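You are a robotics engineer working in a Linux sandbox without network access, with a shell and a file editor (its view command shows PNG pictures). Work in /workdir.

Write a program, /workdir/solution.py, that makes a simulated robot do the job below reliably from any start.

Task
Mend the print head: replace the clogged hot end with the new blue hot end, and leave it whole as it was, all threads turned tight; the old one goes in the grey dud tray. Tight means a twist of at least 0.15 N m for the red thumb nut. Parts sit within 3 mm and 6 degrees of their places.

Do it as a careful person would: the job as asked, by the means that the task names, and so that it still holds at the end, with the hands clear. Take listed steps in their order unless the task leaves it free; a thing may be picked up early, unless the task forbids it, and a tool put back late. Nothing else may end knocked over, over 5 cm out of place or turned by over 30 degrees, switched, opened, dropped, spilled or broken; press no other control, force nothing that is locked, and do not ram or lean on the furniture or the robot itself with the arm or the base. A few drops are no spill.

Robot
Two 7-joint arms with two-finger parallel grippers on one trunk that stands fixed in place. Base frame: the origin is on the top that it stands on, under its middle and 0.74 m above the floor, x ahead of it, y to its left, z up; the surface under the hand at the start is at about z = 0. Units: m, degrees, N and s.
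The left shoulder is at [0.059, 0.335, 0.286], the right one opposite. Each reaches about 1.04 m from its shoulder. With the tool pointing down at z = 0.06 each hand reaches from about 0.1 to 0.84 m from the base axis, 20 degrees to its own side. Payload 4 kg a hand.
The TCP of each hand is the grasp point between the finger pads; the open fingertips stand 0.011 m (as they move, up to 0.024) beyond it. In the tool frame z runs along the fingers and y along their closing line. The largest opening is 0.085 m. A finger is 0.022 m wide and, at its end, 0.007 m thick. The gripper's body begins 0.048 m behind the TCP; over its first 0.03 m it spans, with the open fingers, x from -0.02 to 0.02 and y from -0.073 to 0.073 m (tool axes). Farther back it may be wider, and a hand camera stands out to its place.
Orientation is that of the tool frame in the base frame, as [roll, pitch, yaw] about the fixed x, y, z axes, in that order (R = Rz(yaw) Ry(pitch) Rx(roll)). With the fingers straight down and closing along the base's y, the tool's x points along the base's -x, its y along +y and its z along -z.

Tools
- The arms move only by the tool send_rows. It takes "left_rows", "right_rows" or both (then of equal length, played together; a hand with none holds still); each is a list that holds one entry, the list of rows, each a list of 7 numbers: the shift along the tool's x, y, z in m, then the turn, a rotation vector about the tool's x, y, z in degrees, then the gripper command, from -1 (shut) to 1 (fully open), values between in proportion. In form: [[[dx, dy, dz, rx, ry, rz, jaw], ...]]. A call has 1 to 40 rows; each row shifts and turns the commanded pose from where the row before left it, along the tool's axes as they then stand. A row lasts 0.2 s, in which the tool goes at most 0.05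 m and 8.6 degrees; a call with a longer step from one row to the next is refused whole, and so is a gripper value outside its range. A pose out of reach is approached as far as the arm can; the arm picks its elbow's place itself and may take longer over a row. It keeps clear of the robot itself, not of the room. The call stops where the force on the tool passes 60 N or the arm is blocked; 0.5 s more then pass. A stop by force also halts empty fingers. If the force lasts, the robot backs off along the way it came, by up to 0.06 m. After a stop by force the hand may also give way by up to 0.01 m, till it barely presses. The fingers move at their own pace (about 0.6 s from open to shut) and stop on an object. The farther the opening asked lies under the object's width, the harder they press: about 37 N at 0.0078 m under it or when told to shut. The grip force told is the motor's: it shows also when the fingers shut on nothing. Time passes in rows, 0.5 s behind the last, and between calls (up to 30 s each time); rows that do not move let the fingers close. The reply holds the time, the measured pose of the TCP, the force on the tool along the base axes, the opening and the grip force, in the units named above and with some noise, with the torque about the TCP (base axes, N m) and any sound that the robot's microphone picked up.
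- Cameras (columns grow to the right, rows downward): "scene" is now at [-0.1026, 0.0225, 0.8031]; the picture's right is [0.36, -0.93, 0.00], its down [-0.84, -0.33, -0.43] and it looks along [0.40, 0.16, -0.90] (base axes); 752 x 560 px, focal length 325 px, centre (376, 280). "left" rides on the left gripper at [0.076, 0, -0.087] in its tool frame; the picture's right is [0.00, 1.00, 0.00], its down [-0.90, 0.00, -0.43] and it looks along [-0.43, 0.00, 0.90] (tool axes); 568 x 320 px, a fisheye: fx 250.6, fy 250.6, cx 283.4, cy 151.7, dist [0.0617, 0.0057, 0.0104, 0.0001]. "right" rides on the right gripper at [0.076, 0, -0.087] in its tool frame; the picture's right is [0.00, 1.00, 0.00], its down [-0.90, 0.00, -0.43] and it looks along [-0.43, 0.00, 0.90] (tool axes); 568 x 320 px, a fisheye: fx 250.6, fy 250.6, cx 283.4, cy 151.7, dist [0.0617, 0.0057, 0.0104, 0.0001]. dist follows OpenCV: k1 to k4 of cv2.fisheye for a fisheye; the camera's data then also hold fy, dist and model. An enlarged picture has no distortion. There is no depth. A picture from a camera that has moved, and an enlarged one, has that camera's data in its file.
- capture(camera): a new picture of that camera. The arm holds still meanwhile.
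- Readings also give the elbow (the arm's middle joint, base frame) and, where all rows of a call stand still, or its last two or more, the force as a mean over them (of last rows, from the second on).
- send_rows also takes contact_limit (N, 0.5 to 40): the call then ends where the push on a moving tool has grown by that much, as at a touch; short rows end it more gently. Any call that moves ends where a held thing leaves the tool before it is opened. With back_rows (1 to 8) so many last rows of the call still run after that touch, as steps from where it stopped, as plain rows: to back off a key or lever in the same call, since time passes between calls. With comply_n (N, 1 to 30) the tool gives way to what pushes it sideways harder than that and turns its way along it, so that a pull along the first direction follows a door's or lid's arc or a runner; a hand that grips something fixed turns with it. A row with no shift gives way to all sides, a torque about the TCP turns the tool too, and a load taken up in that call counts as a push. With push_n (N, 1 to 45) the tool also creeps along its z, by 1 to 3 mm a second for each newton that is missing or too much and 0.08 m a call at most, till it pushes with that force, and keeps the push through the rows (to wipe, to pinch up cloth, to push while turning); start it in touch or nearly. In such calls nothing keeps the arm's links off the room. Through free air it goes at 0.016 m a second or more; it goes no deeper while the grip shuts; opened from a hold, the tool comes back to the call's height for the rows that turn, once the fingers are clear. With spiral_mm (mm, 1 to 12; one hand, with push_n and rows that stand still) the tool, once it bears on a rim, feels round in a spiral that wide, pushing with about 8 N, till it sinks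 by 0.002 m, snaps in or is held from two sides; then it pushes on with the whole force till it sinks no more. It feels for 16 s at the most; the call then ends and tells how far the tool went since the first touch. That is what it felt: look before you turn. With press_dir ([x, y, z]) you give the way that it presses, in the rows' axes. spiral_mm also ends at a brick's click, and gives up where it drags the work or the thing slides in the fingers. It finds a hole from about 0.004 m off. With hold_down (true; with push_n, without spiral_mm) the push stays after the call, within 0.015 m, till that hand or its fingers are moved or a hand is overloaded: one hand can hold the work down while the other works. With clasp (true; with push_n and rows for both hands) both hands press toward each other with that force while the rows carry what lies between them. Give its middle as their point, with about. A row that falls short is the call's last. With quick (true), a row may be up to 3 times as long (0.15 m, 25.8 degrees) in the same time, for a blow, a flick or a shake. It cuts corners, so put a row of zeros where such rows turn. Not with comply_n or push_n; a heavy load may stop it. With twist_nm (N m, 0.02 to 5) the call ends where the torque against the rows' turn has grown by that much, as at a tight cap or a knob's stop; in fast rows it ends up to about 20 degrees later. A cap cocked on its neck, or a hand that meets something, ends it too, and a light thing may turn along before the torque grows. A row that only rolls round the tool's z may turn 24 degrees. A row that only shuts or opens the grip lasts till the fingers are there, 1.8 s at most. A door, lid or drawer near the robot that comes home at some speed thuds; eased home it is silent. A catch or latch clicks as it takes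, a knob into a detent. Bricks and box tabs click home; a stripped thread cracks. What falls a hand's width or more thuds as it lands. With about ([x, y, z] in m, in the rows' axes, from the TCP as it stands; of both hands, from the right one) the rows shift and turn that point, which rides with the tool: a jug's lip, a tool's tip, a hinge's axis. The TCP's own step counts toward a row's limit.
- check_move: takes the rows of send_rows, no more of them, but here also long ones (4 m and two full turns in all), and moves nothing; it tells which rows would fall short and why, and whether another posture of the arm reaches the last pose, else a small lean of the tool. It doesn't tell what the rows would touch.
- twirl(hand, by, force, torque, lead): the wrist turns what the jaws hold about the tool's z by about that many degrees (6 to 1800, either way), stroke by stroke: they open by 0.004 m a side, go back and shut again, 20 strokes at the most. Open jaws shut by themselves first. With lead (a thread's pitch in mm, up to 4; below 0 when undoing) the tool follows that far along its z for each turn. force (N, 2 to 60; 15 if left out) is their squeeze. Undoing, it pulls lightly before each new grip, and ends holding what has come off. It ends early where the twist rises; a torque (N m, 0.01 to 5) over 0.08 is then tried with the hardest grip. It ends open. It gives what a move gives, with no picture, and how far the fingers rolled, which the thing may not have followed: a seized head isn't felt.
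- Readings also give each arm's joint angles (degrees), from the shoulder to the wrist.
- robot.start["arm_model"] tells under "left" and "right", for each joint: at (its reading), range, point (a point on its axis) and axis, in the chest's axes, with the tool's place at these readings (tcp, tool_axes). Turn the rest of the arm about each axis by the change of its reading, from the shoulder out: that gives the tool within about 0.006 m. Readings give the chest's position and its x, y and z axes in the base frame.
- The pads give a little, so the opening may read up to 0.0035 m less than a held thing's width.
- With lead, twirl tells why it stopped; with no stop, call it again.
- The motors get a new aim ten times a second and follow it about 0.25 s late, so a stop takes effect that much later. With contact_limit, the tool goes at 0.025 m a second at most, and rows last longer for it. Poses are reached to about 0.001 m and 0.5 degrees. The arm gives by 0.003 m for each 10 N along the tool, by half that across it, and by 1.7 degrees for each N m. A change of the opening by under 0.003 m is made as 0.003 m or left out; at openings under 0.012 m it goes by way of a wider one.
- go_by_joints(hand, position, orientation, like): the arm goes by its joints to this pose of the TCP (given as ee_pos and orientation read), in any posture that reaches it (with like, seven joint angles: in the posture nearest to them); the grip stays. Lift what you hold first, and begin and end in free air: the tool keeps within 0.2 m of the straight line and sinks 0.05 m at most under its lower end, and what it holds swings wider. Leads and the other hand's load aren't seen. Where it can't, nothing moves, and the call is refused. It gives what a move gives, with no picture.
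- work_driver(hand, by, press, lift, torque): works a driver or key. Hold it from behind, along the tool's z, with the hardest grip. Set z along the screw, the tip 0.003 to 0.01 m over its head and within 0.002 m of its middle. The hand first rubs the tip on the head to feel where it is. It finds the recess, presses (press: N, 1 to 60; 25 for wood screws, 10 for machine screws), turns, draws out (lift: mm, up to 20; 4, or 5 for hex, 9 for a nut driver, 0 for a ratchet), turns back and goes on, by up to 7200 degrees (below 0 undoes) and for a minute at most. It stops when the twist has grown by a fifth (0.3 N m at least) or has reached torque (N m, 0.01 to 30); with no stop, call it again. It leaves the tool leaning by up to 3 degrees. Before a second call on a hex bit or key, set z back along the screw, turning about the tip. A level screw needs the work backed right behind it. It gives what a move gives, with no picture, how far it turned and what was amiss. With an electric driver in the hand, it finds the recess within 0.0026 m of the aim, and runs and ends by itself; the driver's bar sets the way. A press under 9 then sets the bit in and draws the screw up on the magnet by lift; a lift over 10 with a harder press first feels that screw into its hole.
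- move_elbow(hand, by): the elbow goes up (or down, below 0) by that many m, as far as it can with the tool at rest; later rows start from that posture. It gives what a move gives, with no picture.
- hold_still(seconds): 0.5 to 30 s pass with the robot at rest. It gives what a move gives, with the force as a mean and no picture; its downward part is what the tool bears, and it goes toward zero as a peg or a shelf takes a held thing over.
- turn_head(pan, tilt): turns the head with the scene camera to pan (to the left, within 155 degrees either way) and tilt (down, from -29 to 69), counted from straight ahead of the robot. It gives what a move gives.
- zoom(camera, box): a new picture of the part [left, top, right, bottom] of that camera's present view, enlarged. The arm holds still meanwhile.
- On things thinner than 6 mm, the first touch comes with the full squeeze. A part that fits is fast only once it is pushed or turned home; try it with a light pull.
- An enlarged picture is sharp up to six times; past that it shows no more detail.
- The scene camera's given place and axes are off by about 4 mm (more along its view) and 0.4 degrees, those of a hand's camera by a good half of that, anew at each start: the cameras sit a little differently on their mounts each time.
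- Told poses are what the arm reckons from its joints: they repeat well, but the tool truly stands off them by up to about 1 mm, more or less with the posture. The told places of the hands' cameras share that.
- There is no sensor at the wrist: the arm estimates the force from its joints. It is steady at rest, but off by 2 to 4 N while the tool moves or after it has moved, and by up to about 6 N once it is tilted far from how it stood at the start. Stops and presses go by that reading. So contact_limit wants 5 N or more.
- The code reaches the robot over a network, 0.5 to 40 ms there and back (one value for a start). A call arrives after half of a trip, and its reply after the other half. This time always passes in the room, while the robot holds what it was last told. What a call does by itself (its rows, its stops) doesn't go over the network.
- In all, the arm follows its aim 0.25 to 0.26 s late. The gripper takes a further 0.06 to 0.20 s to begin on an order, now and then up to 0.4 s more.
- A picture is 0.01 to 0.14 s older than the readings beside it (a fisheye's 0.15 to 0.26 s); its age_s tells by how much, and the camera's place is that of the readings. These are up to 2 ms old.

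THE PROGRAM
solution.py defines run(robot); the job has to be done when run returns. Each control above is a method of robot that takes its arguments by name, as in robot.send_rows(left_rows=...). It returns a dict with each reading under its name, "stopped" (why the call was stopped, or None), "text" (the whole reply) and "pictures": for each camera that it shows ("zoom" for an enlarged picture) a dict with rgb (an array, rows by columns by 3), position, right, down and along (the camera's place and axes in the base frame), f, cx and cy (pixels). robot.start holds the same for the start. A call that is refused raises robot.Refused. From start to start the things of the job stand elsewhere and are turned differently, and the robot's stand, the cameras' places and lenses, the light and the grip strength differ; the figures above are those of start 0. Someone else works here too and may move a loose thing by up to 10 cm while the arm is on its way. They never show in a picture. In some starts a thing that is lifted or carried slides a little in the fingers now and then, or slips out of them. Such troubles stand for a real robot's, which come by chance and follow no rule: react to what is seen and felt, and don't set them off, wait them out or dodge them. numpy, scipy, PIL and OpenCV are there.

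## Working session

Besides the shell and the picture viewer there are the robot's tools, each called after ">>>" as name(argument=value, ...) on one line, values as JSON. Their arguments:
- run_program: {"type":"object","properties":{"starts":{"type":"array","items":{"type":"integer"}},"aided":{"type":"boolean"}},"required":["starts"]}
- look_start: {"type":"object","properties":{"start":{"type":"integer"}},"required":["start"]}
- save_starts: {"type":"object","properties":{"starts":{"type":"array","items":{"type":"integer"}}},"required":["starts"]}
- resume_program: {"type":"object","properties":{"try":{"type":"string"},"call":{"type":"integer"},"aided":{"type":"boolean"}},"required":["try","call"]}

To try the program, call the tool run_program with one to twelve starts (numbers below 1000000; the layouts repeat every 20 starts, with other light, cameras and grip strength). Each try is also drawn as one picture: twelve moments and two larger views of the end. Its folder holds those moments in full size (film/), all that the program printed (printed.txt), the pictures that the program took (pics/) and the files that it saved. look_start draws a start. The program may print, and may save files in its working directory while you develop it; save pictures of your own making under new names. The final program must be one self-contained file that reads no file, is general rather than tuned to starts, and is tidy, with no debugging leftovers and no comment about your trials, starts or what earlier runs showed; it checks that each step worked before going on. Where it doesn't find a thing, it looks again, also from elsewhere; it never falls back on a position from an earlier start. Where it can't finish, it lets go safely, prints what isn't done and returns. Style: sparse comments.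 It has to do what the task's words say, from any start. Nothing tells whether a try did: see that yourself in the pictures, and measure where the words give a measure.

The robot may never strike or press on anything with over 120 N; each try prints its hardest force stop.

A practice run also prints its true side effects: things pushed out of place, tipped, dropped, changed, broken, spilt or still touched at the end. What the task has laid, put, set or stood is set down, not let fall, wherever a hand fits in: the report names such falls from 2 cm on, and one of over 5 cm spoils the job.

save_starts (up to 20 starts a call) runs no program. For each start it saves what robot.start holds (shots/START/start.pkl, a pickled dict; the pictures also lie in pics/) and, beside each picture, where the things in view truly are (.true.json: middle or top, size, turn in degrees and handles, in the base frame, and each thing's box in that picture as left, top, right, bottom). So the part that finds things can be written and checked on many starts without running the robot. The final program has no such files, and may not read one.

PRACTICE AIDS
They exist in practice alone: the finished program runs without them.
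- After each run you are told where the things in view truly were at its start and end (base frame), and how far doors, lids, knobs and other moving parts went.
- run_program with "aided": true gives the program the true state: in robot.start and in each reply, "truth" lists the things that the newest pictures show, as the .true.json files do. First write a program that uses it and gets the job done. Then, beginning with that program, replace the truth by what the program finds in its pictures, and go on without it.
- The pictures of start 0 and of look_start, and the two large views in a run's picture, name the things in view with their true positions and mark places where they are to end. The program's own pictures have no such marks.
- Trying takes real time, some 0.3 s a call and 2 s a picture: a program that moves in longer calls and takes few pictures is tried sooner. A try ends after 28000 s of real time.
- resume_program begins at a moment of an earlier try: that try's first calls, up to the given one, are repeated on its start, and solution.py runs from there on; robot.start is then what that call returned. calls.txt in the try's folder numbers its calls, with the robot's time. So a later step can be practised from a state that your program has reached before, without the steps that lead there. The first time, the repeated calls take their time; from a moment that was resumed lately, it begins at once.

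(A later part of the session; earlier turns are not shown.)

```bash
cd /workdir && cat src/a_model.py src/b_vision.py
```

```text
"""Replace the clogged hot end of a print head. Lengths are in mm, angles in degrees."""
import contextlib
import functools
import itertools
from collections import namedtuple

import cv2
import numpy as np
from scipy.ndimage import maximum_filter1d
from scipy.optimize import least_squares
from scipy.spatial import ConvexHull
from scipy.spatial.transform import Rotation

X, Y, Z = np.eye(3)
inv = np.linalg.inv


class Trouble(Exception):
    """A step went wrong and can be tried again."""


class Unfinished(Exception):
    """A step could not be done."""


def frame(p=(0, 0, 0), yaw=0.0, pitch=0.0, roll=0.0):
    pose = np.eye(4)
    pose[:3, :3] = Rotation.from_euler('ZYX', [yaw, pitch, roll], degrees=True).as_matrix()
    pose[:len(p), 3] = p
    return pose


def apply(pose, points):
    return np.asarray(points, float) @ pose[:3, :3].T + pose[:3, 3]


def heading(v):
    return np.degrees(np.arctan2(v[1], v[0]))


def wrap(angle):
    return (angle + 180) % 360 - 180


def between(a, b):
    return np.degrees(np.arccos(np.clip(a @ b, -1, 1)))


def turn_of(pose):
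    return Rotation.from_matrix(pose[:3, :3]).as_rotvec(degrees=True)


def norm(v):
    return np.linalg.norm(v, axis=-1)


# A shape is a list of convex solids; a solid's tone is the look by which it shows in a picture.
Solid = namedtuple('Solid', 'points tone')


def box(x, y, z, tone=None):
    return Solid(np.array(list(itertools.product(x, y, z)), float), tone)


def drum(radius, span, tone=None, at=(0, 0), axis='z', sides=24):
    a = np.linspace(0, 2 * np.pi, sides, endpoint=False)
    ring = np.column_stack([radius * np.cos(a), radius * np.sin(a)]) + at
    points = np.vstack([np.column_stack([ring, np.full(sides, h)]) for h in span])
    return Solid(points if axis == 'z' else points[:, [2, 0, 1]], tone)


def rounded(solid, radius):
    ball = np.array([d / norm(d) for d in itertools.product(np.arange(-1, 2), repeat=3) if any(d)])
    points = (solid.points[:, None] + radius * ball).reshape(-1, 3)
    return Solid(points[ConvexHull(points).vertices], solid.tone)


def join(*solids):
    return Solid(np.vstack([s.points for s in solids]), solids[0].tone)


def placed(pose, shape):
    return [Solid(apply(pose, s.points), s.tone) for s in shape]


def skin(shape, step):
    """Points all over the surface of a shape."""
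    found = []
    for solid in shape:
        if np.ptp(solid.points, axis=0).min() > 0:
            for corners in solid.points[ConvexHull(solid.points).simplices]:
                n = int(norm(corners - corners[[1, 2, 0]]).max() / step) + 1
                i, j = np.triu_indices(n + 1)
                found.append(np.column_stack([i, j - i, n - j]) / n @ corners)
    points = np.vstack(found)
    return points[np.unique(np.round(points * 3 / step), axis=0, return_index=True)[1]]


# The head's frame lies on the table between the studs, with x toward the motor.
MAT_TOP, MAT_FAR, TRAY_FLOOR, STUD_Y, NUT_TOP, THREAD_PITCH, THREAD_LENGTH = 10, 160, 14, 40, 74, 0.8, 5
THREAD_ANGLE = THREAD_LENGTH / THREAD_PITCH * 360
SIDES = (1, -1)


def mirrored(*solids):
    return [Solid(s.points * [1, side, 1], s.tone) for side in SIDES for s in solids]


def leaflet(foot):
    return [box((foot + 0.36 * z, 420), (-330, 330), (0, z + 3)) for z in range(0, 270, 4)]


MAT = box((-120, MAT_FAR), (-290, 290), (0, MAT_TOP))
CARRIAGE = [box((-42, 74), (-52, 52), (10, 26)), box((-52, -43), (-35, 35), (10, 31)),
            box((75, 84), (-35, 35), (10, 31)), box((-31, 32), (-15, 15), (26, 30)),
            box((-17, 12), (-15, 15), (26, 38)), box((31, 75), (-22, 22), (26, 66)),
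            *mirrored(box((-24, 56), (53, 62), (10, 31)), drum(11, (26, 39), at=(60, 38)),
                      drum(6, (26, 54), at=(0, STUD_Y)), drum(2.5, (54, 66), at=(0, STUD_Y)))]
STANDOFF = [drum(5.77, (54,), 'bright', sides=6)]
STUD = [join(drum(2.5, (61, 65), 'plain'), drum(1.5, (66,))), join(drum(4, (57,)), drum(2.5, (61,)))]
TRAY = [rounded(box((-40, 40), (-50, 50), (15, 31), 'grey'), 5)]
TRAY_WALLS = [box((-45, 45), (-55, 55), (10, TRAY_FLOOR)), box((41, 46), (-56, 56), (10, 36)),
              box((-46, -41), (-56, 56), (10, 36)), *mirrored(box((-46, 46), (51, 56), (10, 36)))]
NUT_HOLE = [drum(2.8, (5,), 'hole')]

# A grip site: where the pads meet the part, their closing line (None: any across its axis) and its width there.
Site = namedtuple('Site', 'point across width')
# area: that of the first solid's tone, from above; room: free radius wanted on the mat;
# entry: how far above its seat the part first meets its guides; attitudes: guesses at how it may lie.
Kind = namedtuple('Kind', 'shape axis area room entry sites attitudes')


def attitudes(step, pitches, rolls):
    return [frame((), *angles) for angles in itertools.product(range(0, 360, step), pitches, rolls)]


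def hot_end(tone, nozzle):
    shape = [rounded(box((-28, -20), (-9, 9), (-9, 9), tone), 2), drum(11, (-13, 13), 'fins', axis='x'),
             nozzle, drum(8, (13, 28), axis='x', sides=12)]
    sites = [Site(x * X + Z, None, 22) for x in (-20, -26, -8, 4)] + [Site(-4 * X, X, 66)]
    return Kind(shape, X, 400, 52, 8, sites, attitudes(15, range(-80, 81, 20), (0, 45)))


NUT = Kind([drum(12, (-5, 5), 'red', sides=32), drum(6, (-12, -5), 'red'), drum(2.8, (-12,), 'hole')] + NUT_HOLE,
           Z, 520, 38, 4, [Site(z * Z, None, 23) for z in (-2, 0, 3)] + [Site(-3.5 * Z, Z, 17)],
           attitudes(360, (0, 180), (0,)) + attitudes(20, range(18, 180, 18), (0,)))
SHROUD = Kind([box((-16, 16), (-50, 50), (-3, 0), 'orange'), box((-15, 15), (-15, 15), (0, 10), 'fan'),
               *mirrored(join(box((-16,), (17, 25), (-16, 0), 'orange'), box((-38,), (14, 19), (-16, -9))),
                         box((-16, 15), (14, 17), (-16, -3), 'orange'))],
              Z, 2700, 68, 12,
              [Site(5 * Z, X, 30), Site(5 * Z, Y, 30)] + [Site(34 * side * Y - Z, X, 32) for side in SIDES]
              + [Site(np.array([-18, 0, -8]), Y, 49)] + [Site(34 * side * Y - 1.5 * Z, Z, 3) for side in SIDES],
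              attitudes(24, range(-75, 76, 25), range(0, 360, 24)))
NEW_END = hot_end('blue', drum(4, (-37, -30), axis='x', sides=8))
OLD_END = hot_end('burnt', join(*(drum(r, (x,), 'burnt', axis='x', sides=12) for x, r in ((-30, 7), (-34, 6), (-39, 2.5)))))


class Part:
    def __init__(self, name, kind, seat):
        self.name, self.kind, self.seat = name, kind, frame(seat)
        self.skin = skin(kind.shape, 3)
        self.pose = self.last_seen = None
        self.bad_grips = []

    def solids(self):
        return [] if self.pose is None else placed(self.pose, self.kind.shape)

    def points(self):
        return self.skin[:0] if self.pose is None else apply(self.pose, self.skin)

    def tilt(self, pose):
        return abs(between(pose[:3, :3] @ self.kind.axis, Z) - between(self.kind.axis, Z))


def fingertip(width):
    """How far the fingertips stand beyond the TCP."""
    return np.sqrt(57 ** 2 - (width / 2 - 7) ** 2) - 33.6


def fingers(width):
    tip, half = fingertip(width), width / 2
    return mirrored(box((-11, 11), (half, half + 7), (tip - 37, tip)),
                    join(box((-8, 8), (half + 5, half + 13), (tip - 6, tip - 30)),
                         box((-8, 8), (half + 5, half + 19), (tip - 42,))),
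                    box((-19, 19), (half, half + 35), (tip - 70, tip - 42)))


PALM = [box((-20, 20), (-73, 73), (-105, -48)), box((-56, 99), (-18, 18), (-123, -85)),
        box((35, 82), (-54, 54), (-180, -135)), drum(48, (-340, -100), sides=8)]


@functools.lru_cache(None)
def gripper(width):
    shape = fingers(width)
    return np.vstack([skin(shape[::3], 4), skin(shape[1::3], 6), skin(shape[2::3], 10), skin(PALM, 20)])


def ramp(value, middle, width):
    return np.clip((value - middle) / width + 0.5, 0, 1)


def camera_pose(picture):
    pose = np.eye(4)
    pose[:3] = np.column_stack([picture['right'], picture['down'], picture['along'],
                                np.asarray(picture['position']) * 1000])
    return pose


def colour_gains(rgb):
    """Gains that bring the green mat to a standard colour."""
    pixels = rgb.reshape(-1, 3).astype(float)
    r, g, b = pixels.T
    mat = pixels[(g > 1.1 * r) & (g > 1.05 * b) & (g > 40)]
    return np.array([86, 120, 97]) / np.median(mat, axis=0) if len(mat) > 3000 else np.ones(3)


class View:
    """An undistorted picture with its camera's pose in the base frame."""

    def __init__(self, picture, correction, gains, target):
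        self.told = camera_pose(picture)
        self.pose = self.told @ correction
        self.f = picture['f']
        self.centre = np.array([picture['cx'], picture['cy']])
        self.raw = picture['rgb']
        self.size = self.raw.shape[:2]
        self.rgb = cv2.GaussianBlur((self.raw * gains).astype(np.float32), (0, 0), 0.8)
        self.mm = float(self.f / self.local(target)[2])
        self.hidden = self.mask([])
        self.tone = functools.lru_cache(None)(lambda name: self.classify(name).astype(np.float32))
        self.patches = functools.lru_cache(None)(self.label)

    def local(self, points):
        return (points - self.pose[:3, 3]) @ self.pose[:3, :3]

    def project(self, points):
        q = self.local(points)
        return self.centre + self.f * q[..., :2] / np.maximum(q[..., 2:], 5)

    def ray(self, pixels):
        flat = (pixels - self.centre) / self.f
        return np.concatenate([flat, np.ones_like(flat[..., :1])], axis=-1) @ self.pose[:3, :3].T

    def on_plane(self, pixels, z):
        ray = self.ray(pixels)
        return self.pose[:3, 3] + ray * (z - self.pose[2, 3]) / ray[..., 2:]

    def paint(self, mask, solid, value=1):
        hull = cv2.convexHull(np.clip(self.project(solid.points), -4e3, 4e3).astype(np.float32))
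        cv2.fillConvexPoly(mask, np.round(hull * 16).astype(np.int32), value, shift=4)

    def mask(self, solids, margin=0):
        mask = np.zeros(self.size, np.uint8)
        for solid in solids:
            self.paint(mask, solid)
        return cv2.dilate(mask, self.disc(margin)) if margin else mask

    def disc(self, radius):
        return cv2.getStructuringElement(cv2.MORPH_ELLIPSE, (2 * max(round(radius * self.mm), 1) + 1,) * 2)

    def classify(self, name):
        r, g, b = cv2.split(self.rgb)
        if name in ('red', 'orange'):
            hue, depth = (g - 1.06 * b) / np.maximum(r - b, 1), (r - np.minimum(g, b)) / (r + 12)
            beyond_red = ramp(hue, 0.11, 0.06)
            if name == 'orange':
                return ramp(depth, 0.36, 0.14) * beyond_red * (1 - ramp(hue, 0.41, 0.08))
            # A nut's glossy flank mirrors the mat and shows as a thin, dark orange band.
            orange = self.tone('orange')
            flank = cv2.morphologyEx(orange, cv2.MORPH_TOPHAT, np.ones(self.disc(4).shape)) * (1 - ramp(g, 34, 8))
            return np.minimum(ramp(depth, 0.26, 0.1) * (1 - beyond_red) + flank, 1)
        if name == 'burnt':
            r, g, b = cv2.split(cv2.GaussianBlur(self.rgb, (0, 0), 0.2 * self.mm))
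            hue = (g - 1.06 * b) / np.maximum(r - b, 1)
            return ramp((r - g) / (r + 3), 0.125, 0.06) * ramp(hue, 0.11, 0.06) * (1 - ramp(hue, 0.44, 0.08))
        if name == 'hole':
            depth = np.maximum(r - g, 0)
            around = cv2.morphologyEx(depth, cv2.MORPH_CLOSE, np.ones(self.disc(4).shape))
            return 1 - ramp(depth / (around + 1), 0.65, 0.2)
        if name in ('plain', 'fan'):
            return 1 - ramp((r - b) / (r + 12), 0.36, 0.14)
        if name == 'blue':
            return ramp((b - g) / (b + 12), 0.22, 0.12) * (b > r)
        if name == 'green':
            return ramp((g - r) / (g + 6), 0.16, 0.08) * ramp((g - b) / (g + 6), 0.09, 0.06)
        if name == 'grey':
            top = self.rgb.max(axis=2)
            return 1 - ramp((top - self.rgb.min(axis=2)) / (top + 6), 0.15, 0.08)
        if name == 'bright':
            return ramp(self.rgb.min(axis=2), 90, 40)
        return self.stripes(np.log(r + g + b + 30)) * (1 - ramp((b - r) / (b + 30), 0.3, 0.1))

    def stripes(self, shade):
        """Marks the close parallel lines of cooling fins."""
        shade = cv2.GaussianBlur(shade, (0, 0), 0.25 * self.mm) - cv2.GaussianBlur(shade, (0, 0), 0.7 * self.mm)
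        du, dv = (cv2.Sobel(shade, cv2.CV_32F, d, 1 - d) * self.mm / 8 for d in (1, 0))
        doubled = np.dstack([du ** 2 - dv ** 2, 2 * du * dv]) / (du ** 2 + dv ** 2 + 0.08 ** 2)[..., None]
        doubled = cv2.resize(doubled, None, fx=1 / self.mm, fy=1 / self.mm, interpolation=cv2.INTER_AREA)
        aligned = cv2.medianBlur(norm(cv2.GaussianBlur(doubled, (0, 0), 1.5)), 5)
        aligned = cv2.morphologyEx(aligned, cv2.MORPH_OPEN, cv2.getStructuringElement(cv2.MORPH_ELLIPSE, (13, 13)))
        return ramp(cv2.resize(aligned, self.size[::-1]), 0.27, 0.1)

    def label(self, name):
        mask = cv2.morphologyEx((self.tone(name) > 0.5).astype(np.uint8), cv2.MORPH_OPEN, self.disc(0.6))
        return cv2.connectedComponents(mask)[1]

    def blobs(self, mask, z, bridge=0):
        """Middle pixel, area and outline on the plane z of each patch; gaps up to twice bridge are closed."""
        mask = cv2.morphologyEx(mask.astype(np.uint8), cv2.MORPH_OPEN, self.disc(1))
        joined = cv2.dilate(mask, np.ones(self.disc(bridge).shape)) if bridge else mask
        count, labels = cv2.connectedComponents(joined)
        found = []
        for k in range(1, count):
            pixels = cv2.findNonZero((labels == k).astype(np.uint8) & mask)
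            middle = pixels[:, 0].mean(axis=0)
            if self.ray(middle)[2] < -0.3:
                cell = self.on_plane(middle + [[0, 0], [1, 0], [0, 1]], z)
                area = len(pixels) * norm(np.cross(cell[1] - cell[0], cell[2] - cell[0]))
                found.append((middle, area, self.on_plane(cv2.convexHull(pixels)[:, 0], z)))
        return found

    def share(self, tone, solids):
        """The share of the solids' visible area that has this tone."""
        area = self.mask(solids) > self.hidden
        return self.tone(tone)[area].sum() / max(area.sum(), 1)

    def drawing(self, solids):
        """For each pixel, the number (from 1) of the solid that shows there."""
        drawing = self.mask([])
        for k in np.argsort([-norm(self.local(s.points.mean(axis=0))) for s in solids]):
            self.paint(drawing, solids[k], int(k) + 1)
        return drawing

    @staticmethod
    def showing(solids, drawing, tone):
        return np.array([0] + [s.tone == tone for s in solids], np.uint8)[drawing]

    def outline(self, solids):
        """Points on the visible edges of the solids, with their outward normals in the picture, tone and spacing."""
        found, drawing = [], self.drawing(solids)
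        for number, solid in enumerate(solids, 1):
            if not solid.tone:
                continue
            uv = self.project(solid.points)
            ring = cv2.convexHull(uv.astype(np.float32), returnPoints=False)[:, 0]
            ring = np.append(ring, ring[0])
            sides = np.diff(uv[ring], axis=0)
            lengths = norm(sides) + 1e-6
            run = np.append(0, np.cumsum(lengths))
            at = (np.arange(90) + 0.5) * run[-1] / 90
            k = np.searchsorted(run, at) - 1
            along = ((at - run[k]) / lengths[k])[:, None]
            points = solid.points[ring[k]] * (1 - along) + solid.points[ring[k + 1]] * along
            normals = sides[k][:, ::-1] * [1, -1] / lengths[k, None]
            u, v = np.round(self.project(points) + [2 * normals, -2 * normals]).astype(int).transpose(2, 0, 1)
            keep = (u[0] > 4) & (v[0] > 4) & (u[0] < self.size[1] - 5) & (v[0] < self.size[0] - 5)
            u, v = u[:, keep], v[:, keep]
            outside, inside = drawing[v, u]
            shows_against = np.array([solid.tone != 'fan'] + [s.tone not in (None, solid.tone) for s in solids])
            keep[keep] = shows_against[outside] & (inside == number) & (self.hidden[v[0], u[0]] == 0)
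            if keep.any():
                found.append((points[keep], normals[keep], solid.tone, run[-1] / 90))
        return found

    def edges(self, points, normals, tone, reach):
        """How far outward the seen edge lies from each outline point, and how much that counts."""
        steps = np.linspace(-reach, reach, 17)[None, :, None] * self.mm * normals[:, None]
        spots = (self.project(points)[:, None] + steps).astype(np.float32)
        inside = cv2.remap(self.tone(tone), spots, None, cv2.INTER_LINEAR, borderMode=cv2.BORDER_REPLICATE)
        weight = np.ones(len(points))
        if reach < 1:
            weight = np.clip(inside[:, :3].mean(axis=1) - inside[:, -3:].mean(axis=1), 0, 1) ** 2
            colour = cv2.remap(self.rgb, spots, None, cv2.INTER_LINEAR, borderMode=cv2.BORDER_REPLICATE)
            colour = colour - colour[:, -3:].mean(axis=1, keepdims=True)
            step = colour[:, :3].mean(axis=1, keepdims=True)
            inside = np.clip((colour * step).sum(axis=2) / ((step ** 2).sum(axis=2) + 1), 0, 1)
        miss = (inside.mean(axis=1) - 0.5) * 2 * reach
        if reach < 1:
            weight = weight / (1 + (miss / 0.25) ** 2)
        return miss, weight * (0.2 if tone == 'fins' else 1)

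    def contrast(self, solids):
        """The share of the solids' visible outline that lies on an edge of their tone."""
        weights = [self.edges(points, normals, tone, 0.8)[1] > 0.1
                   for points, normals, tone, _ in self.outline(solids) if tone != 'fins']
        return np.concatenate(weights).mean() if weights else 0

    def overlap(self, solids):
        """Agreement, from 0 to 1, between the solids and the patches of their tones that they touch."""
        drawing, shares, weights = self.drawing(solids), [], []
        for name in {s.tone for s in solids} - {None, 'fan'}:
            drawn, patches = self.showing(solids, drawing, name) > 0, self.patches(name)
            touched = np.bincount(patches[drawn], minlength=patches.max() + 1) > 2 * self.mm ** 2
            touched[0] = False
            seen = touched[patches]
            both = np.count_nonzero(seen & drawn)
            wrong = np.count_nonzero((seen ^ drawn) > self.hidden)
            shares.append(both / max(both + wrong, 0.5 * np.count_nonzero(drawn), 1))
            weights.append(np.count_nonzero(drawn) ** 0.4 * (0.6 if name == 'fins' else 1))
        return np.dot(shares, weights) / max(sum(weights), 1)


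FREE, LEVEL, FLAT = (1, 1, 1, 1, 1, 1), (1, 1, 1, 0, 0, 1), (1, 1, 0, 0, 0, 1)
SHIFT = (1, 1, 0, 0, 0, 0)
COARSE, FINE = (6, 3, 1.5), (1.2, 0.8, 0.8)


def fit(views, shape, pose, free, reaches=(4, 2) + FINE):
    """Moves a shape, along and about the free axes, until its outline lies on the seen edges."""
    basis = np.diag(np.repeat([1, 1 / 20], 3) * free)
    pose = pose.copy()
    for reach in np.repeat(reaches, 3):
        normal, pull = 0.02 * np.eye(6), np.zeros(6)
        for view in views:
            for points, normals, tone, spacing in view.outline(placed(pose, shape)):
                miss, weight = view.edges(points, normals, tone, reach)
                weight = weight * spacing / view.mm
                q = view.local(points)
                push = np.column_stack([normals, -(normals * q[:, :2]).sum(axis=1) / q[:, 2]]) @ view.pose[:3, :3].T
                rows = np.hstack([push, np.cross(points - pose[:3, 3], push)]) @ basis
                normal += rows.T @ (rows * weight[:, None]) + np.eye(6) * weight.sum() * 0.001 * reach
                pull += rows.T @ (miss * weight)
        step = basis @ np.linalg.solve(normal, pull)
        pose[:3, 3] += step[:3]
        pose[:3, :3] = Rotation.from_rotvec(step[3:]).as_matrix() @ pose[:3, :3]
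    return pose


def agreement(views, shape, pose):
    return np.mean([view.overlap(placed(pose, shape)) for view in views])


def crossing(pair, pixels):
    """Where the rays through a pixel of each of two views meet, and by how much they miss each other."""
    (a, b), (p, q) = (view.ray(pixel) for view, pixel in zip(pair, pixels)), (view.pose[:3, 3] for view in pair)
    s, t = np.linalg.lstsq(np.column_stack([a, -b]), q - p, rcond=None)[0]
    return (p + s * a + q + t * b) / 2, norm(p + s * a - q - t * b)


def sightings(pair, kind):
    """Points where blobs of a part's main tone in two views meet."""
    tone, bridge = kind.shape[0].tone, 18 if kind is SHROUD else 0
    middles = [[middle for middle, area, _ in view.blobs((view.tone(tone) > 0.5) > view.hidden, 30, bridge)
                if 0.15 < area / kind.area < 3] for view in pair]
    found = [crossing(pair, pixels) for pixels in itertools.product(*middles)]
    return [point for point, miss in found if miss < 12 and -15 < point[2] < 110]


def guesses_at(pair, kind, point):
    """Poses in all attitudes that would be sighted at this point."""
    for attitude in kind.attitudes:
        pose = frame(point) @ attitude
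        solids = placed(pose, kind.shape)
        areas = [cv2.findNonZero(view.showing(solids, view.drawing(solids), solids[0].tone)) for view in pair]
        if all(area is not None for area in areas):
            yield frame(point - crossing(pair, [area[:, 0].mean(axis=0) for area in areas])[0]) @ pose


def recognise(views, kind, guesses):
    """The pose that agrees best with the views, and its agreement."""
    for keep, reaches in ((24, COARSE), (3, COARSE[:2] + FINE), (1, ())):
        guesses = sorted(guesses, key=lambda pose: -agreement(views, kind.shape, pose))[:keep]
        guesses = [fit(views, kind.shape, pose, FREE, reaches) for pose in guesses]
    return guesses[0], agreement(views, kind.shape, guesses[0])
```

```bash
cd /workdir && cat src/c_hand.py
```

```text
# An aim is a pose of the hand: x, y, z, yaw, pitch, roll. At yaw 0 its camera is on the side toward the robot.
DOWN = np.diag([-1.0, 1, -1, 1])
SHOULDER, WRIST, NEAREST = np.array([59.0, -335, 286]), -310, 252
HOME = np.array([340, -150, 400, -90, 0, 0])


def facing(yaw, pitch=0.0, roll=0.0):
    return frame(yaw=yaw, roll=roll) @ frame(pitch=pitch) @ DOWN


def tool(aim):
    pose = facing(*aim[3:])
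    pose[:3, 3] = aim[:3]
    return pose


def easy_yaw(point):
    """The yaw in the middle of the wrist's range."""
    return heading(point[:2] - SHOULDER[:2]) - 178


def aim_at(point, yaw, pitch=0.0, roll=0.0):
    return np.array([*point, easy_yaw(point) + wrap(yaw - easy_yaw(point)), pitch, roll])


def vantage(point, yaw, back, aside, above):
    """The aim that puts the hand's camera that far behind, beside and above the point."""
    return aim_at(point + apply(frame(yaw=yaw), [76 - back, aside, above - 87]), yaw)


def raised(aim, by):
    return aim + [0, 0, by, 0, 0, 0]


class Hand:
    def __init__(self, robot, side):
        self.robot, self.side, self.reply = robot, side, robot.start
        self.opening = 85
        self.loaded = self.stuck = False
        self.posture = self.read('joint angles')
        self.lens = robot.start['pictures'][side]
        self.mount = inv(self.pose) @ camera_pose(self.lens)

    def read(self, name):
        return np.array(self.reply[f'{self.side}_{name}'], float)

    @property
    def width(self):
        return float(self.read('gripper_width')) * 1000

    @property
    def wrist(self):
        return self.read('joint angles')[6]

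    @property
    def pose(self):
        return frame(self.read('ee_pos') * 1000, *self.read('orientation')[::-1])

    @property
    def aim(self):
        pose = self.pose @ DOWN
        yaw, roll, pitch = Rotation.from_matrix(pose[:3, :3]).as_euler('ZXY', degrees=True)
        about = self.wrist - 190 + heading(pose[:3, 3] - SHOULDER)
        return np.array([*pose[:3, 3], about + wrap(yaw - about), pitch, roll])

    @property
    def jaw(self):
        return float(np.clip(self.opening / 42.5 - 1, -1, 1))

    def call(self, control, **arguments):
        self.reply = getattr(self.robot, control)(**arguments)
        if self.loaded and (self.width < 1.5 or 'left the tool' in (self.reply['stopped'] or '')):
            self.loaded = False
            raise Trouble('it slipped out of the fingers')
        return self.reply['stopped']

    def rows(self, aims, step, turn=8):
        rows, aim, pose = [], self.aim, self.pose
        for goal in aims:
            count = int(max(norm(goal[:3] - aim[:3]) / step, norm(goal[3:] - aim[3:]) / turn) - 0.03) + 1
            for between_aim in np.linspace(aim, goal, count + 1)[1:]:
                change = inv(pose) @ tool(between_aim)
                rows.append([*(change[:3, 3] / 1000).tolist(), *turn_of(change).tolist(), self.jaw])
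                pose = tool(between_aim)
            aim = goal
        return rows

    def send(self, rows, **options):
        for k in range(0, len(rows), 40):
            if self.call('send_rows', **{f'{self.side}_rows': [rows[k:k + 40]]}, **options):
                return True
        return False

    def miss(self, aim):
        error = inv(self.pose) @ tool(aim)
        return max(norm(error[:3, 3]), norm(turn_of(error)))

    def move(self, aims, step=40, within=2.0):
        self.send(self.rows(aims, step, 7.5))
        self.settle(aims[-1], within)

    def settle(self, aim, within=0.4):
        for _ in range(3):
            if self.miss(aim) > 8:
                self.stuck = True
                raise Trouble('the arm did not get where it was sent')
            if self.miss(aim) <= within:
                return
            self.send(self.rows([aim], 10))

    def touch(self, aim, step):
        """Goes gently toward the aim; tells whether something stopped it twice at the same height."""
        height = np.inf
        while self.send(self.rows([aim], step, 2), contact_limit=6):
            if height - self.aim[2] < 0.7:
                return True
            height = self.aim[2]
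        return False

    def grip(self, opening):
        self.opening = opening
        self.send([[0, 0, 0, 0, 0, 0, self.jaw]])

    def roll(self, angle, pitch=0.0):
        """Turns clockwise about the fingers, following a thread of this pitch."""
        count = int(abs(angle) / 13) + 1
        if self.send([[0, 0, float(angle / count / 360 * pitch / 1000), 0, 0, float(angle / count), self.jaw]] * count):
            raise Trouble('the wrist was stopped')

    def twirl(self, by, **options):
        self.loaded, self.opening = False, 32
        self.call('twirl', hand=self.side, by=by, force=25, lead=THREAD_PITCH * np.sign(by), **options)
        return self.reply['text']

    def raise_elbow(self):
        if abs(self.read('joint angles')[2]) > 25:
            self.call('move_elbow', hand=self.side, by=0.3)

    def unwind(self):
        """After a lean or a failed move, lifts the hand high and puts the arm back in its usual posture."""
        if self.stuck or norm(self.aim[4:]) > 10 or abs(self.read('joint angles')[4]) > 70:
            self.send(self.rows([raised(self.aim, HOME[2] - self.aim[2])], 40))
            if self.aim[2] < 250:
                raise Trouble('the arm cannot be lifted')
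            self.call('go_by_joints', hand=self.side, position=(HOME[:3] / 1000).tolist(),
                      orientation=[180, 0, float(HOME[3] + 180)], like=[*self.posture[:6].tolist(), 60])
            self.stuck = False

    def can_reach(self, aims):
        try:
            reply = self.robot.check_move(**{f'{self.side}_rows': [self.rows(aims, 200, 60)]})
        except self.robot.Refused:
            return False
        return 'fall short' not in reply['text']

    def zoom(self, point, radius):
        """An enlarged picture of the ball of this radius round the point."""
        self.call('hold_still', seconds=0.5)
        q = apply(inv(self.pose @ self.mount), point)
        angle = between(q / norm(q), Z) * np.pi / 180
        angle *= 1 + self.lens['dist'][0] * angle ** 2
        middle = [self.lens['cx'], self.lens['cy']] + self.lens['f'] * angle * q[:2] / (norm(q[:2]) + 1e-9)
        half = np.clip(self.lens['f'] * np.arctan(radius / norm(q)), 48, 230)
        size = np.array(self.lens['rgb'].shape[1::-1])
        span = np.minimum([2 * half, 2 * half], size)
        corner = np.clip(middle - span / 2, 0, size - span)
        reply = self.robot.zoom(camera=self.side, box=[int(v) for v in (*corner, *(corner + span))])
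        picture = reply['pictures']['zoom']
        # The camera's place is tied to the TCP's reading, since that is what moves are judged by.
        position = self.pose[:3, 3] - camera_pose(picture)[:3, :3] @ inv(self.mount)[:3, 3]
        return dict(picture, position=position / 1000)


class Terrain:
    """The height of the highest thing over each millimetre of the table."""
    CORNER = np.array([-100, -800])

    def __init__(self, table, solids, points):
        self.heights = np.full((1600, 1100), table, np.float32)
        for solid in sorted(solids, key=lambda s: s.points[:, 2].max()):
            hull = cv2.convexHull(np.round((solid.points[:, :2] - self.CORNER) * 16).astype(np.int32))
            cv2.fillConvexPoly(self.heights, hull, float(solid.points[:, 2].max()), shift=4)
        np.maximum.at(self.heights, self.cells(points), points[:, 2])
        self.grown = functools.lru_cache(None)(lambda margin: cv2.dilate(self.heights, np.ones((2 * margin + 1,) * 2)))

    def cells(self, points):
        last = np.array(self.heights.shape) - 1
        return tuple(np.clip(np.round(points[:, :2] - self.CORNER).astype(int)[:, ::-1], 0, last).T)

    def clearance(self, points, margin):
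        """The least height of the points above everything within the margin round them."""
        return (points[:, 2] - self.grown(margin)[self.cells(points)]).min()

    def free_spots(self, level, room, near):
        """Spots on the surface at this level with that much room, in easy reach, nearest first."""
        space = cv2.distanceTransform((abs(self.heights - level) < 0.5).astype(np.uint8), cv2.DIST_L2, 5)
        v, u = np.nonzero(space[::5, ::5] > 0.6 * room)
        spots = 5 * np.column_stack([u, v]) + self.CORNER
        cost = norm(spots - near[:2]) + 30 * np.maximum(room - space[5 * v, 5 * u], 0)
        cost += 30 * np.maximum(NEAREST + 10 - norm(spots - SHOULDER[:2]), 0) + 3 * np.maximum(230 - spots[:, 0], 0)
        chosen = []
        while len(chosen) < 5 and len(spots):
            chosen.append(spots[cost.argmin()])
            keep = norm(spots - chosen[-1]) > 50
            spots, cost = spots[keep], cost[keep]
        return chosen


Grip = namedtuple('Grip', 'aim axes width opening cost exact')


def closing_lines(part, site):
    """The hand's yaws and rolls that make its fingers close squarely on a site."""
    axis = part.pose[:3, :3] @ part.kind.axis
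    if site.across is None:
        return [(yaw, 0) for yaw in (range(0, 360, 15) if abs(axis[2]) > 0.95 else heading(axis) + np.array([0, 180]))]
    across = part.pose[:3, :3] @ site.across
    return [(heading(line) - 90, 90 - between(line, Z)) for line in (across, -across) if abs(line[2]) < 0.83]


def possible_grips(part, pitches):
    """Ways to take a part where it lies; exact ones put it back in its seat as it is held."""
    axis = part.pose[:3, :3] @ part.kind.axis
    for rank, site in enumerate(part.kind.sites):
        point = apply(part.pose, site.point)
        for (yaw, roll), pitch in itertools.product(closing_lines(part, site), pitches):
            axes = facing(yaw, pitch, roll)[:3, :3]
            twist = abs(wrap(yaw - easy_yaw(point)))
            base = 4 * rank + 0.15 * np.hypot(pitch, roll) + 0.005 * twist + 0.3 * max(twist - 155, 0)
            base += 3 * (axes[:, 0] @ axis > 0.7)
            for aside, bite, gap in itertools.product((0, 3, -3, 7, -7), (2.5, 1.5), (8, 4.5, 13)):
                aim = aim_at(point - axes @ [aside, 0, fingertip(site.width) - bite], yaw, pitch, roll)
                failures = sum(norm(bad[:3] - aim[:3]) < 8 and norm(bad[3:] - aim[3:]) < 20 for bad in part.bad_grips)
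                cost = base + abs(aside) - bite + abs(gap - 8) + 40 * failures
                yield Grip(aim, axes, site.width, min(round(site.width + 2 * gap), 85), cost, rank == pitch == aside == 0)
```

```bash
cd /workdir && sed -n 1,330p src/d_job.py
```

```text
PITCHES = (0, -15, 15, -30, 30, -45, 45, 55)
NUDGES = [(0, 0), (1.2, 0), (-1.2, 0), (0, 1.2), (0, -1.2)]
SIDESTEPS = [(0, 0, 0), (8, 15, 0), (8, -15, 0), (-10, 0, 10), (20, 0, 10)]
TIGHT, TRIES = 0.28, 12


class Bench:
    """What is known about the things on the table, and the looking that keeps it up to date."""

    def __init__(self, robot):
        self.hand = Hand(robot, 'right')
        self.correction, self.gains = np.eye(4), np.ones(3)
        self.mat = self.head = self.tray = None
        self.leaflet_foot, self.clutter = MAT_FAR + 20, []
        self.nuts = [Part(f'{name} nut', NUT, (0, side * STUD_Y, NUT_TOP - 5))
                     for name, side in (('left', 1), ('right', -1))]
        self.shroud = Part('fan shroud', SHROUD, (0, 0, 57))
        self.old = Part('clogged hot end', OLD_END, (0, 0, 41))
        self.new = Part('new hot end', NEW_END, (0, 0, 41))
        self.parts = self.nuts + [self.shroud, self.old, self.new]
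        self.held = self.in_hand = None
        self.setbacks = 0

    def height(self, z):
        return self.mat[2, 3] + z

    def fixtures(self):
        return placed(self.head, CARRIAGE) + ([] if self.tray is None else placed(self.tray, TRAY_WALLS))

    def tray_holds(self, points):
        return self.tray is not None and (abs(apply(inv(self.tray), points)) < [47, 57, 42]).all()

    def others(self, part=None):
        return [solid for other in self.parts if other is not part for solid in other.solids()]

    def terrain(self, without=None):
        solids = placed(self.mat, [MAT] + leaflet(self.leaflet_foot)) + self.fixtures() + self.clutter
        return Terrain(self.height(0), solids, np.vstack([p.points() for p in self.parts if p is not without]))

    def travel(self, goal, opening=None):
        """Goes to the goal, or as near above it as is free, just clear of everything on the way."""
        hand, terrain = self.hand, self.terrain()
        if not hand.loaded:
            hand.raise_elbow()
        body = [gripper(round(width)) for width in (hand.width, opening or hand.width)]
        body = np.vstack(body + ([apply(self.in_hand, self.held.skin)] if self.held else []))
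        change = goal - hand.aim
        path = np.linspace(hand.aim, goal, int(max(norm(change[:2]) / 15, norm(change[3:]) / 7)) + 2)
        for k, aim in enumerate(path):
            wrist = (apply(tool(aim), WRIST * Z) - SHOULDER)[:2]
            if 0 < k < len(path) - 1:
                aim[:2] += wrist * max(NEAREST / norm(wrist) - 1, 0)
            points = apply(tool(aim), body)
            aim[2] += max(13 - terrain.clearance(points, 8), self.height(42) - points[:, 2].min(), 0)
        path[:, 2] = np.maximum(path[:, 2], np.minimum(maximum_filter1d(path[:, 2], 3), path[:, 2] + 40))
        if path[0, 2] > hand.aim[2] + 3:
            hand.move(path[:1], 8 if self.held else 20)
        hand.opening = opening or hand.opening
        hand.move(path[1:], 25 if self.held else 40)
        return path[-1]

    def view(self, point, radius):
        view = View(self.hand.zoom(point, radius), self.correction, self.gains, point)
        view.hidden = view.mask(placed(self.hand.pose, fingers(self.hand.width)), 1)
        return view

    def look_from(self, point, yaw, offset, radius):
        sidestep = SIDESTEPS[self.setbacks % len(SIDESTEPS)]
        self.travel(vantage(point, yaw, *np.add(offset, sidestep)), 85)
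        return self.view(point, radius)

    def feel_top(self, nut):
        """The height of a nut's top, by touch."""
        top = apply(self.head @ nut.seat, 5 * Z)
        aim = aim_at(top + fingertip(12) * Z, -90)
        self.travel(raised(aim, 8), 12)
        if not self.hand.touch(raised(aim, -5), 2):
            raise Trouble(f'the {nut.name} was not felt')
        return self.hand.aim[2] - fingertip(12)

    def spot_head(self):
        for x, y in ((310, -20), (330, 150), (360, -170), (420, 0)):
            self.hand.move([aim_at(np.array([x, y, 370]), 0)])
            point = np.array([x + 20, y, 70])
            picture = self.hand.zoom(point, 300)
            self.gains = colour_gains(picture['rgb'])
            view = View(picture, self.correction, self.gains, point)
            spots = [view.on_plane(middle, 70) for middle, area, _ in view.blobs(view.tone('red') > 0.5, 70)
                     if 250 < area < 1000]
            for left, right in itertools.permutations(spots, 2):
                head = frame((left + right)[:2] / 2, heading(left - right) - 90)
                plate = placed(head @ self.shroud.seat, SHROUD.shape[:1])
                if left[1] > right[1] and abs(norm(left - right) - 2 * STUD_Y) < 8 and view.share('orange', plate) > 0.15:
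                    return head
        raise Trouble('the print head is not in sight')

    def adopt_head(self, head):
        self.mat = self.head = head
        for part in self.nuts + [self.shroud, self.old]:
            part.pose = head @ part.seat

    def calibrate(self, views):
        """Finds the head's place and the camera's true seat on the hand from the nuts' holes."""
        marks = []
        for view, nut in itertools.product(views, self.nuts):
            pose = fit([view], NUT.shape, nut.pose, SHIFT, (10,) + COARSE)
            hole = fit([view], NUT_HOLE, pose, SHIFT, (2,) + FINE)
            if view.overlap(placed(pose, NUT.shape)) > 0.4 and view.contrast(placed(hole, NUT_HOLE)) > 0.8:
                marks.append((view, view.project(apply(hole, 5 * Z)), apply(nut.seat, 5 * Z)))

        def misses(x):
            self.correction = frame(x[:3], *x[3:6])
            self.adopt_head(frame([x[6], x[7], self.height(0)], x[8]))
            found = [x[:3] / 2.5, x[3:6] / 0.3]
            for view, pixel, top in marks:
                view.pose = view.told @ self.correction
                found.append((view.on_plane(pixel, self.height(NUT_TOP)) - apply(self.head, top))[:2] / 0.15)
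            return np.concatenate(found)

        start = np.array([0] * 6 + [*self.head[:2, 3], heading(self.head[:3, 0])])
        if len(marks) < 5 or abs(misses(least_squares(misses, start).x)[6:]).max() > 4:
            raise Trouble('the views of the nuts do not agree')

    def find_head(self):
        self.correction = np.eye(4)
        self.adopt_head(self.spot_head())
        top = apply(self.head, NUT_TOP * Z)
        views = [self.look_from(top, yaw, (30, 0, 165), 72) for yaw in (0, -180, -90)]
        self.calibrate(views)
        table = self.feel_top(self.nuts[1]) - NUT_TOP
        if abs(table) > 8:
            raise Trouble('the nut is not at the expected height')
        self.adopt_head(frame((0, 0, table)) @ self.head)
        self.calibrate(views + [self.look_from(self.nuts[1].pose[:3, 3], -90, (76, 0, 125), 25)])

    def find_posts(self, nuts, shape, back):
        """Corrects the loose carriage's place by the standoffs or studs of these nuts."""
        posts, seen = [apply(self.head, nut.seat[:3, 3] * [1, 1, 0]) for nut in nuts], []
        for post in posts:
            for yaw in (0, -180, -90):
                view = self.look_from(post + 58 * Z, yaw, (back, 0, 150), 20)
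                pose = fit([view], shape, frame(post, heading(self.head[:3, 0])), SHIFT, (3, 2) + FINE)
                if view.contrast(placed(pose, shape)) > 0.5 and norm(pose[:3, 3] - post) < 4:
                    seen.append(pose[:3, 3])
                    break
            else:
                raise Trouble('a stud of the carriage is not in sight')
        if len(seen) == 1:
            self.head = frame(seen[0] - posts[0]) @ self.head
        elif abs(norm(seen[0] - seen[1]) - 2 * STUD_Y) < 1.2:
            self.head = frame((seen[0] + seen[1]) / 2, heading(seen[0] - seen[1]) - 90)
        else:
            raise Trouble('the studs are not where they belong')

    def survey(self, x=20, y=0):
        """Looks at the mat from high up; notes the tray and whatever else lies there."""
        view = self.look_from(apply(self.mat, [x, y, MAT_TOP]), 0, (70, 0, 440), 430)
        inner = Solid(MAT.points * [0.95, 0.97, 0] + MAT_TOP * Z, None)
        unknown = view.mask(placed(self.mat, [inner])) > (view.mask(placed(self.head, CARRIAGE), 4) | view.hidden)
        for _, area, outline in view.blobs(unknown & (view.tone('grey') > 0.5), self.height(28), 3):
            if area > 5000:
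                middle, (a, b), angle = cv2.minAreaRect(outline[:, :2].astype(np.float32))
                guess = frame([*middle, self.height(0)], angle + 90 * (a > b))
                self.tray = fit([view], TRAY, guess, FLAT, (8, 5, 3))
        unknown = unknown > view.mask(self.fixtures() + self.others(), 6)
        self.clutter = [Solid(outline + 10 * Z, None) for _, area, outline
                        in view.blobs(unknown & (view.tone('green') < 0.5), self.height(24)) if area > 100]
        return view

    def clues(self, part):
        """Places where the part may lie, the likeliest first."""
        if part.last_seen is not None:
            yield part.last_seen
        for x, y in ((20, 0), (20, 170), (60, -170), (-40, 60)):
            view, kind = self.survey(x, y), part.kind
            mask = (view.tone(kind.shape[0].tone) > 0.5) > (view.mask(self.others(part), 3) | view.hidden)
            blobs = view.blobs(mask, self.height(25), 8)
            points = [(abs(np.log(area / kind.area)), view.on_plane(middle, self.height(25))) for middle, area, _ in blobs]
            points = [(odd, p) for odd, p in points if odd < 1.5 and apply(inv(self.mat), p)[0] < MAT_FAR + 40
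                      and NEAREST - 60 < norm((p - SHOULDER)[:2]) < 800 and p[0] > 120]
            yield from (p for _, p in sorted(points, key=lambda item: item[0])[:4])

    def hide_above(self, views, part, z):
        solids = [Solid(np.maximum(s.points, [-np.inf, -np.inf, z]), None)
                  for s in self.fixtures() + self.others(part) if s.points[:, 2].max() > z]
        for view in views:
            view.hidden = view.hidden | view.mask(solids, 1)

    def inspect(self, part, point, expected):
        """The part's pose from pairs of close views, or None if it is not near this point."""
        kind, views = part.kind, []
        twins = [s.points.mean(axis=0) for s in self.others(part) if s.tone == kind.shape[0].tone]
        for yaw in (0, -90, -180):
            pair = [self.look_from(point, yaw, (40, aside, 170), 78) for aside in (55, -55)]
            seeds = [s for s in sightings(pair, kind) if all(norm(s - twin) > 14 for twin in twins)]
            if not seeds and (yaw or expected is None):
                return None
            seed = min(seeds, key=lambda s: norm(s - point), default=point)
            self.hide_above(pair, part, seed[2])
            views += pair
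            pose, score = recognise(views, kind, [expected]) if expected is not None else (None, 0)
            if score < 0.83 and seeds:
                guesses = list(guesses_at(pair, kind, seed))
                pose, score = recognise(views, kind, guesses + ([] if pose is None else [pose]))
            if score > 0.8 - 0.03 * len(views) and norm((pose[:3, 3] - point)[:2]) < 60:
                return self.rested(part, views, pose, score)
            if not seeds:
                return None
            point = seed
        return None

    def rested(self, part, views, pose, score):
        """The pose made level, and set on the mat or in its seat, where the views allow it."""
        shape = part.kind.shape
        if part.tilt(pose) < 25:
            level = fit(views, shape, frame(pose[:3, 3], heading(pose[:3, 0])), LEVEL, (2,) + FINE)
            rest = (TRAY_FLOOR if self.tray_holds(pose[:3, 3]) else MAT_TOP) - part.skin[:, 2].min()
            if norm((self.head @ part.seat - pose)[:2, 3]) < 5:
                rest = part.seat[2, 3]
            drop = self.height(rest) - level[2, 3]
            for guess in (fit(views, shape, frame(drop * Z) @ level, FLAT, FINE), level):
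                if agreement(views, shape, guess) > score - 0.35 * (1 - score):
                    return guess
        return pose

    def locate(self, part):
        expected, part.pose = part.pose, None
        if expected is not None:
            part.last_seen = expected[:3, 3]
            self.clutter.append(Solid(apply(expected, part.skin), None))
        for point in self.clues(part):
            part.pose = self.inspect(part, point, expected)
            if part.pose is not None:
                self.clutter = [s for s in self.clutter
                                if min(norm((s.points.mean(axis=0) - p)[:2]) for p in (point, part.pose[:3, 3])) > 30]
                self.leaflet_foot = max(self.leaflet_foot, apply(inv(self.mat), part.points())[:, 0].max() + 3)
                return
            expected = None
        raise Trouble(f'the {part.name} is not in sight')


class Job(Bench):
    def __init__(self, robot):
        super().__init__(robot)
        self.robot, self.idle_hand = robot, Hand(robot, 'left')
        self.grip = None
        self.undone, self.tight = set(), set()

    def feasible(self, part, options):
        """The first of the options whose grip has room for the fingers and is in reach."""
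        around, bare = self.terrain(), self.terrain(without=part)
        refusals = 0
        for grip, *rest in options:
            pose = tool(grip.aim)
            if (around.clearance(apply(pose, gripper(grip.opening)), 2) > 0.8
                    and bare.clearance(apply(pose, gripper(grip.width)), 1) > 0.8
                    and norm((apply(pose, WRIST * Z) - SHOULDER)[:2]) > NEAREST - 40):
                if grip.exact or self.hand.can_reach([raised(grip.aim, 40), grip.aim]):
                    return grip, *rest
                refusals += 1
                if refusals > 150:
                    break
        return None

    def exact_grip(self, part):
        grips = [(g,) for g in sorted(possible_grips(part, (0,)), key=lambda g: g.cost) if g.exact and g.cost < 35]
        found = self.feasible(part, grips) if part.tilt(part.pose) < 0.1 else None
        return found and found[0]

    def levelling_grip(self, part):
        """A grip, and the pitch for setting down, that leave the part as nearly upright as can be."""
        axis, upright = part.pose[:3, :3] @ part.kind.axis, between(part.kind.axis, Z)
        ups = np.array([facing(0, pitch)[2, :3] for pitch in PITCHES])
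        options = []
        for grip in possible_grips(part, PITCHES):
            costs = np.maximum(abs(between(ups, axis @ grip.axes) - upright) - 8, 0) + 0.15 * np.abs(PITCHES)
            options.append((grip.cost + costs.min(), grip, PITCHES[costs.argmin()]))
        found = self.feasible(part, (option[1:] for option in sorted(options, key=lambda option: option[0])))
        if not found:
            raise Trouble(f'there is no room to grip the {part.name}')
        return found

    def pick(self, part, grip):
        hand = self.hand
        try:
            hand.settle(self.travel(grip.aim, grip.opening), 0.5)
            if hand.touch(grip.aim, 4):
                raise Trouble(f'the fingers met something on the way to the {part.name}')
            hand.settle(grip.aim)
            hand.grip(0)
            if not -4.5 < hand.width - grip.width < (4.5 if grip.exact else 9):
                raise Trouble(f'the fingers missed the {part.name}')
        except Trouble:
            part.bad_grips.append(grip.aim)
            hand.grip(grip.opening)
            raise
        self.take_hold(part, grip, part.pose)

    def take_hold(self, part, grip, pose):
        self.held, self.grip, self.in_hand = part, grip, inv(self.hand.pose) @ pose
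        self.hand.loaded, part.pose = True, None

    def look_at_held(self):
        """Corrects the held part's place between the pads; tells how far off it was."""
        kind = self.held.kind
        view = self.view((self.hand.pose @ self.in_hand)[:3, 3], 25 + kind.room / 2)
        before, shape = self.hand.pose @ self.in_hand, kind.shape
        free = SHIFT if kind is NUT else LEVEL if kind is SHROUD else FLAT
        pose = fit([view], shape, before, free, (3, 1.5) + FINE)
        if view.contrast(placed(pose, shape)) < 0.4:
            return np.inf
        self.in_hand = inv(self.hand.pose) @ pose
        return norm(apply(pose, self.held.skin) - apply(before, self.held.skin)).mean()

    def release(self):
        self.held.pose, self.hand.loaded = self.hand.pose @ self.in_hand, False
        self.held = None
        self.hand.grip(self.grip.opening)

    def yaw_for(self, direction):
        """The hand's yaw that points the held part's x axis this way."""
        return direction - heading((DOWN @ self.in_hand)[:3, 0])

    def aim_down(self, spot, level, yaw, pitch):
        """The aim at which the held part, or the gripper if that comes first, stands on a level spot."""
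        pose = facing(yaw, pitch)
        points = apply(pose @ self.in_hand, self.held.skin)
        lowest = min(points[:, 2].min(), apply(pose, gripper(self.grip.opening))[:, 2].min())
```

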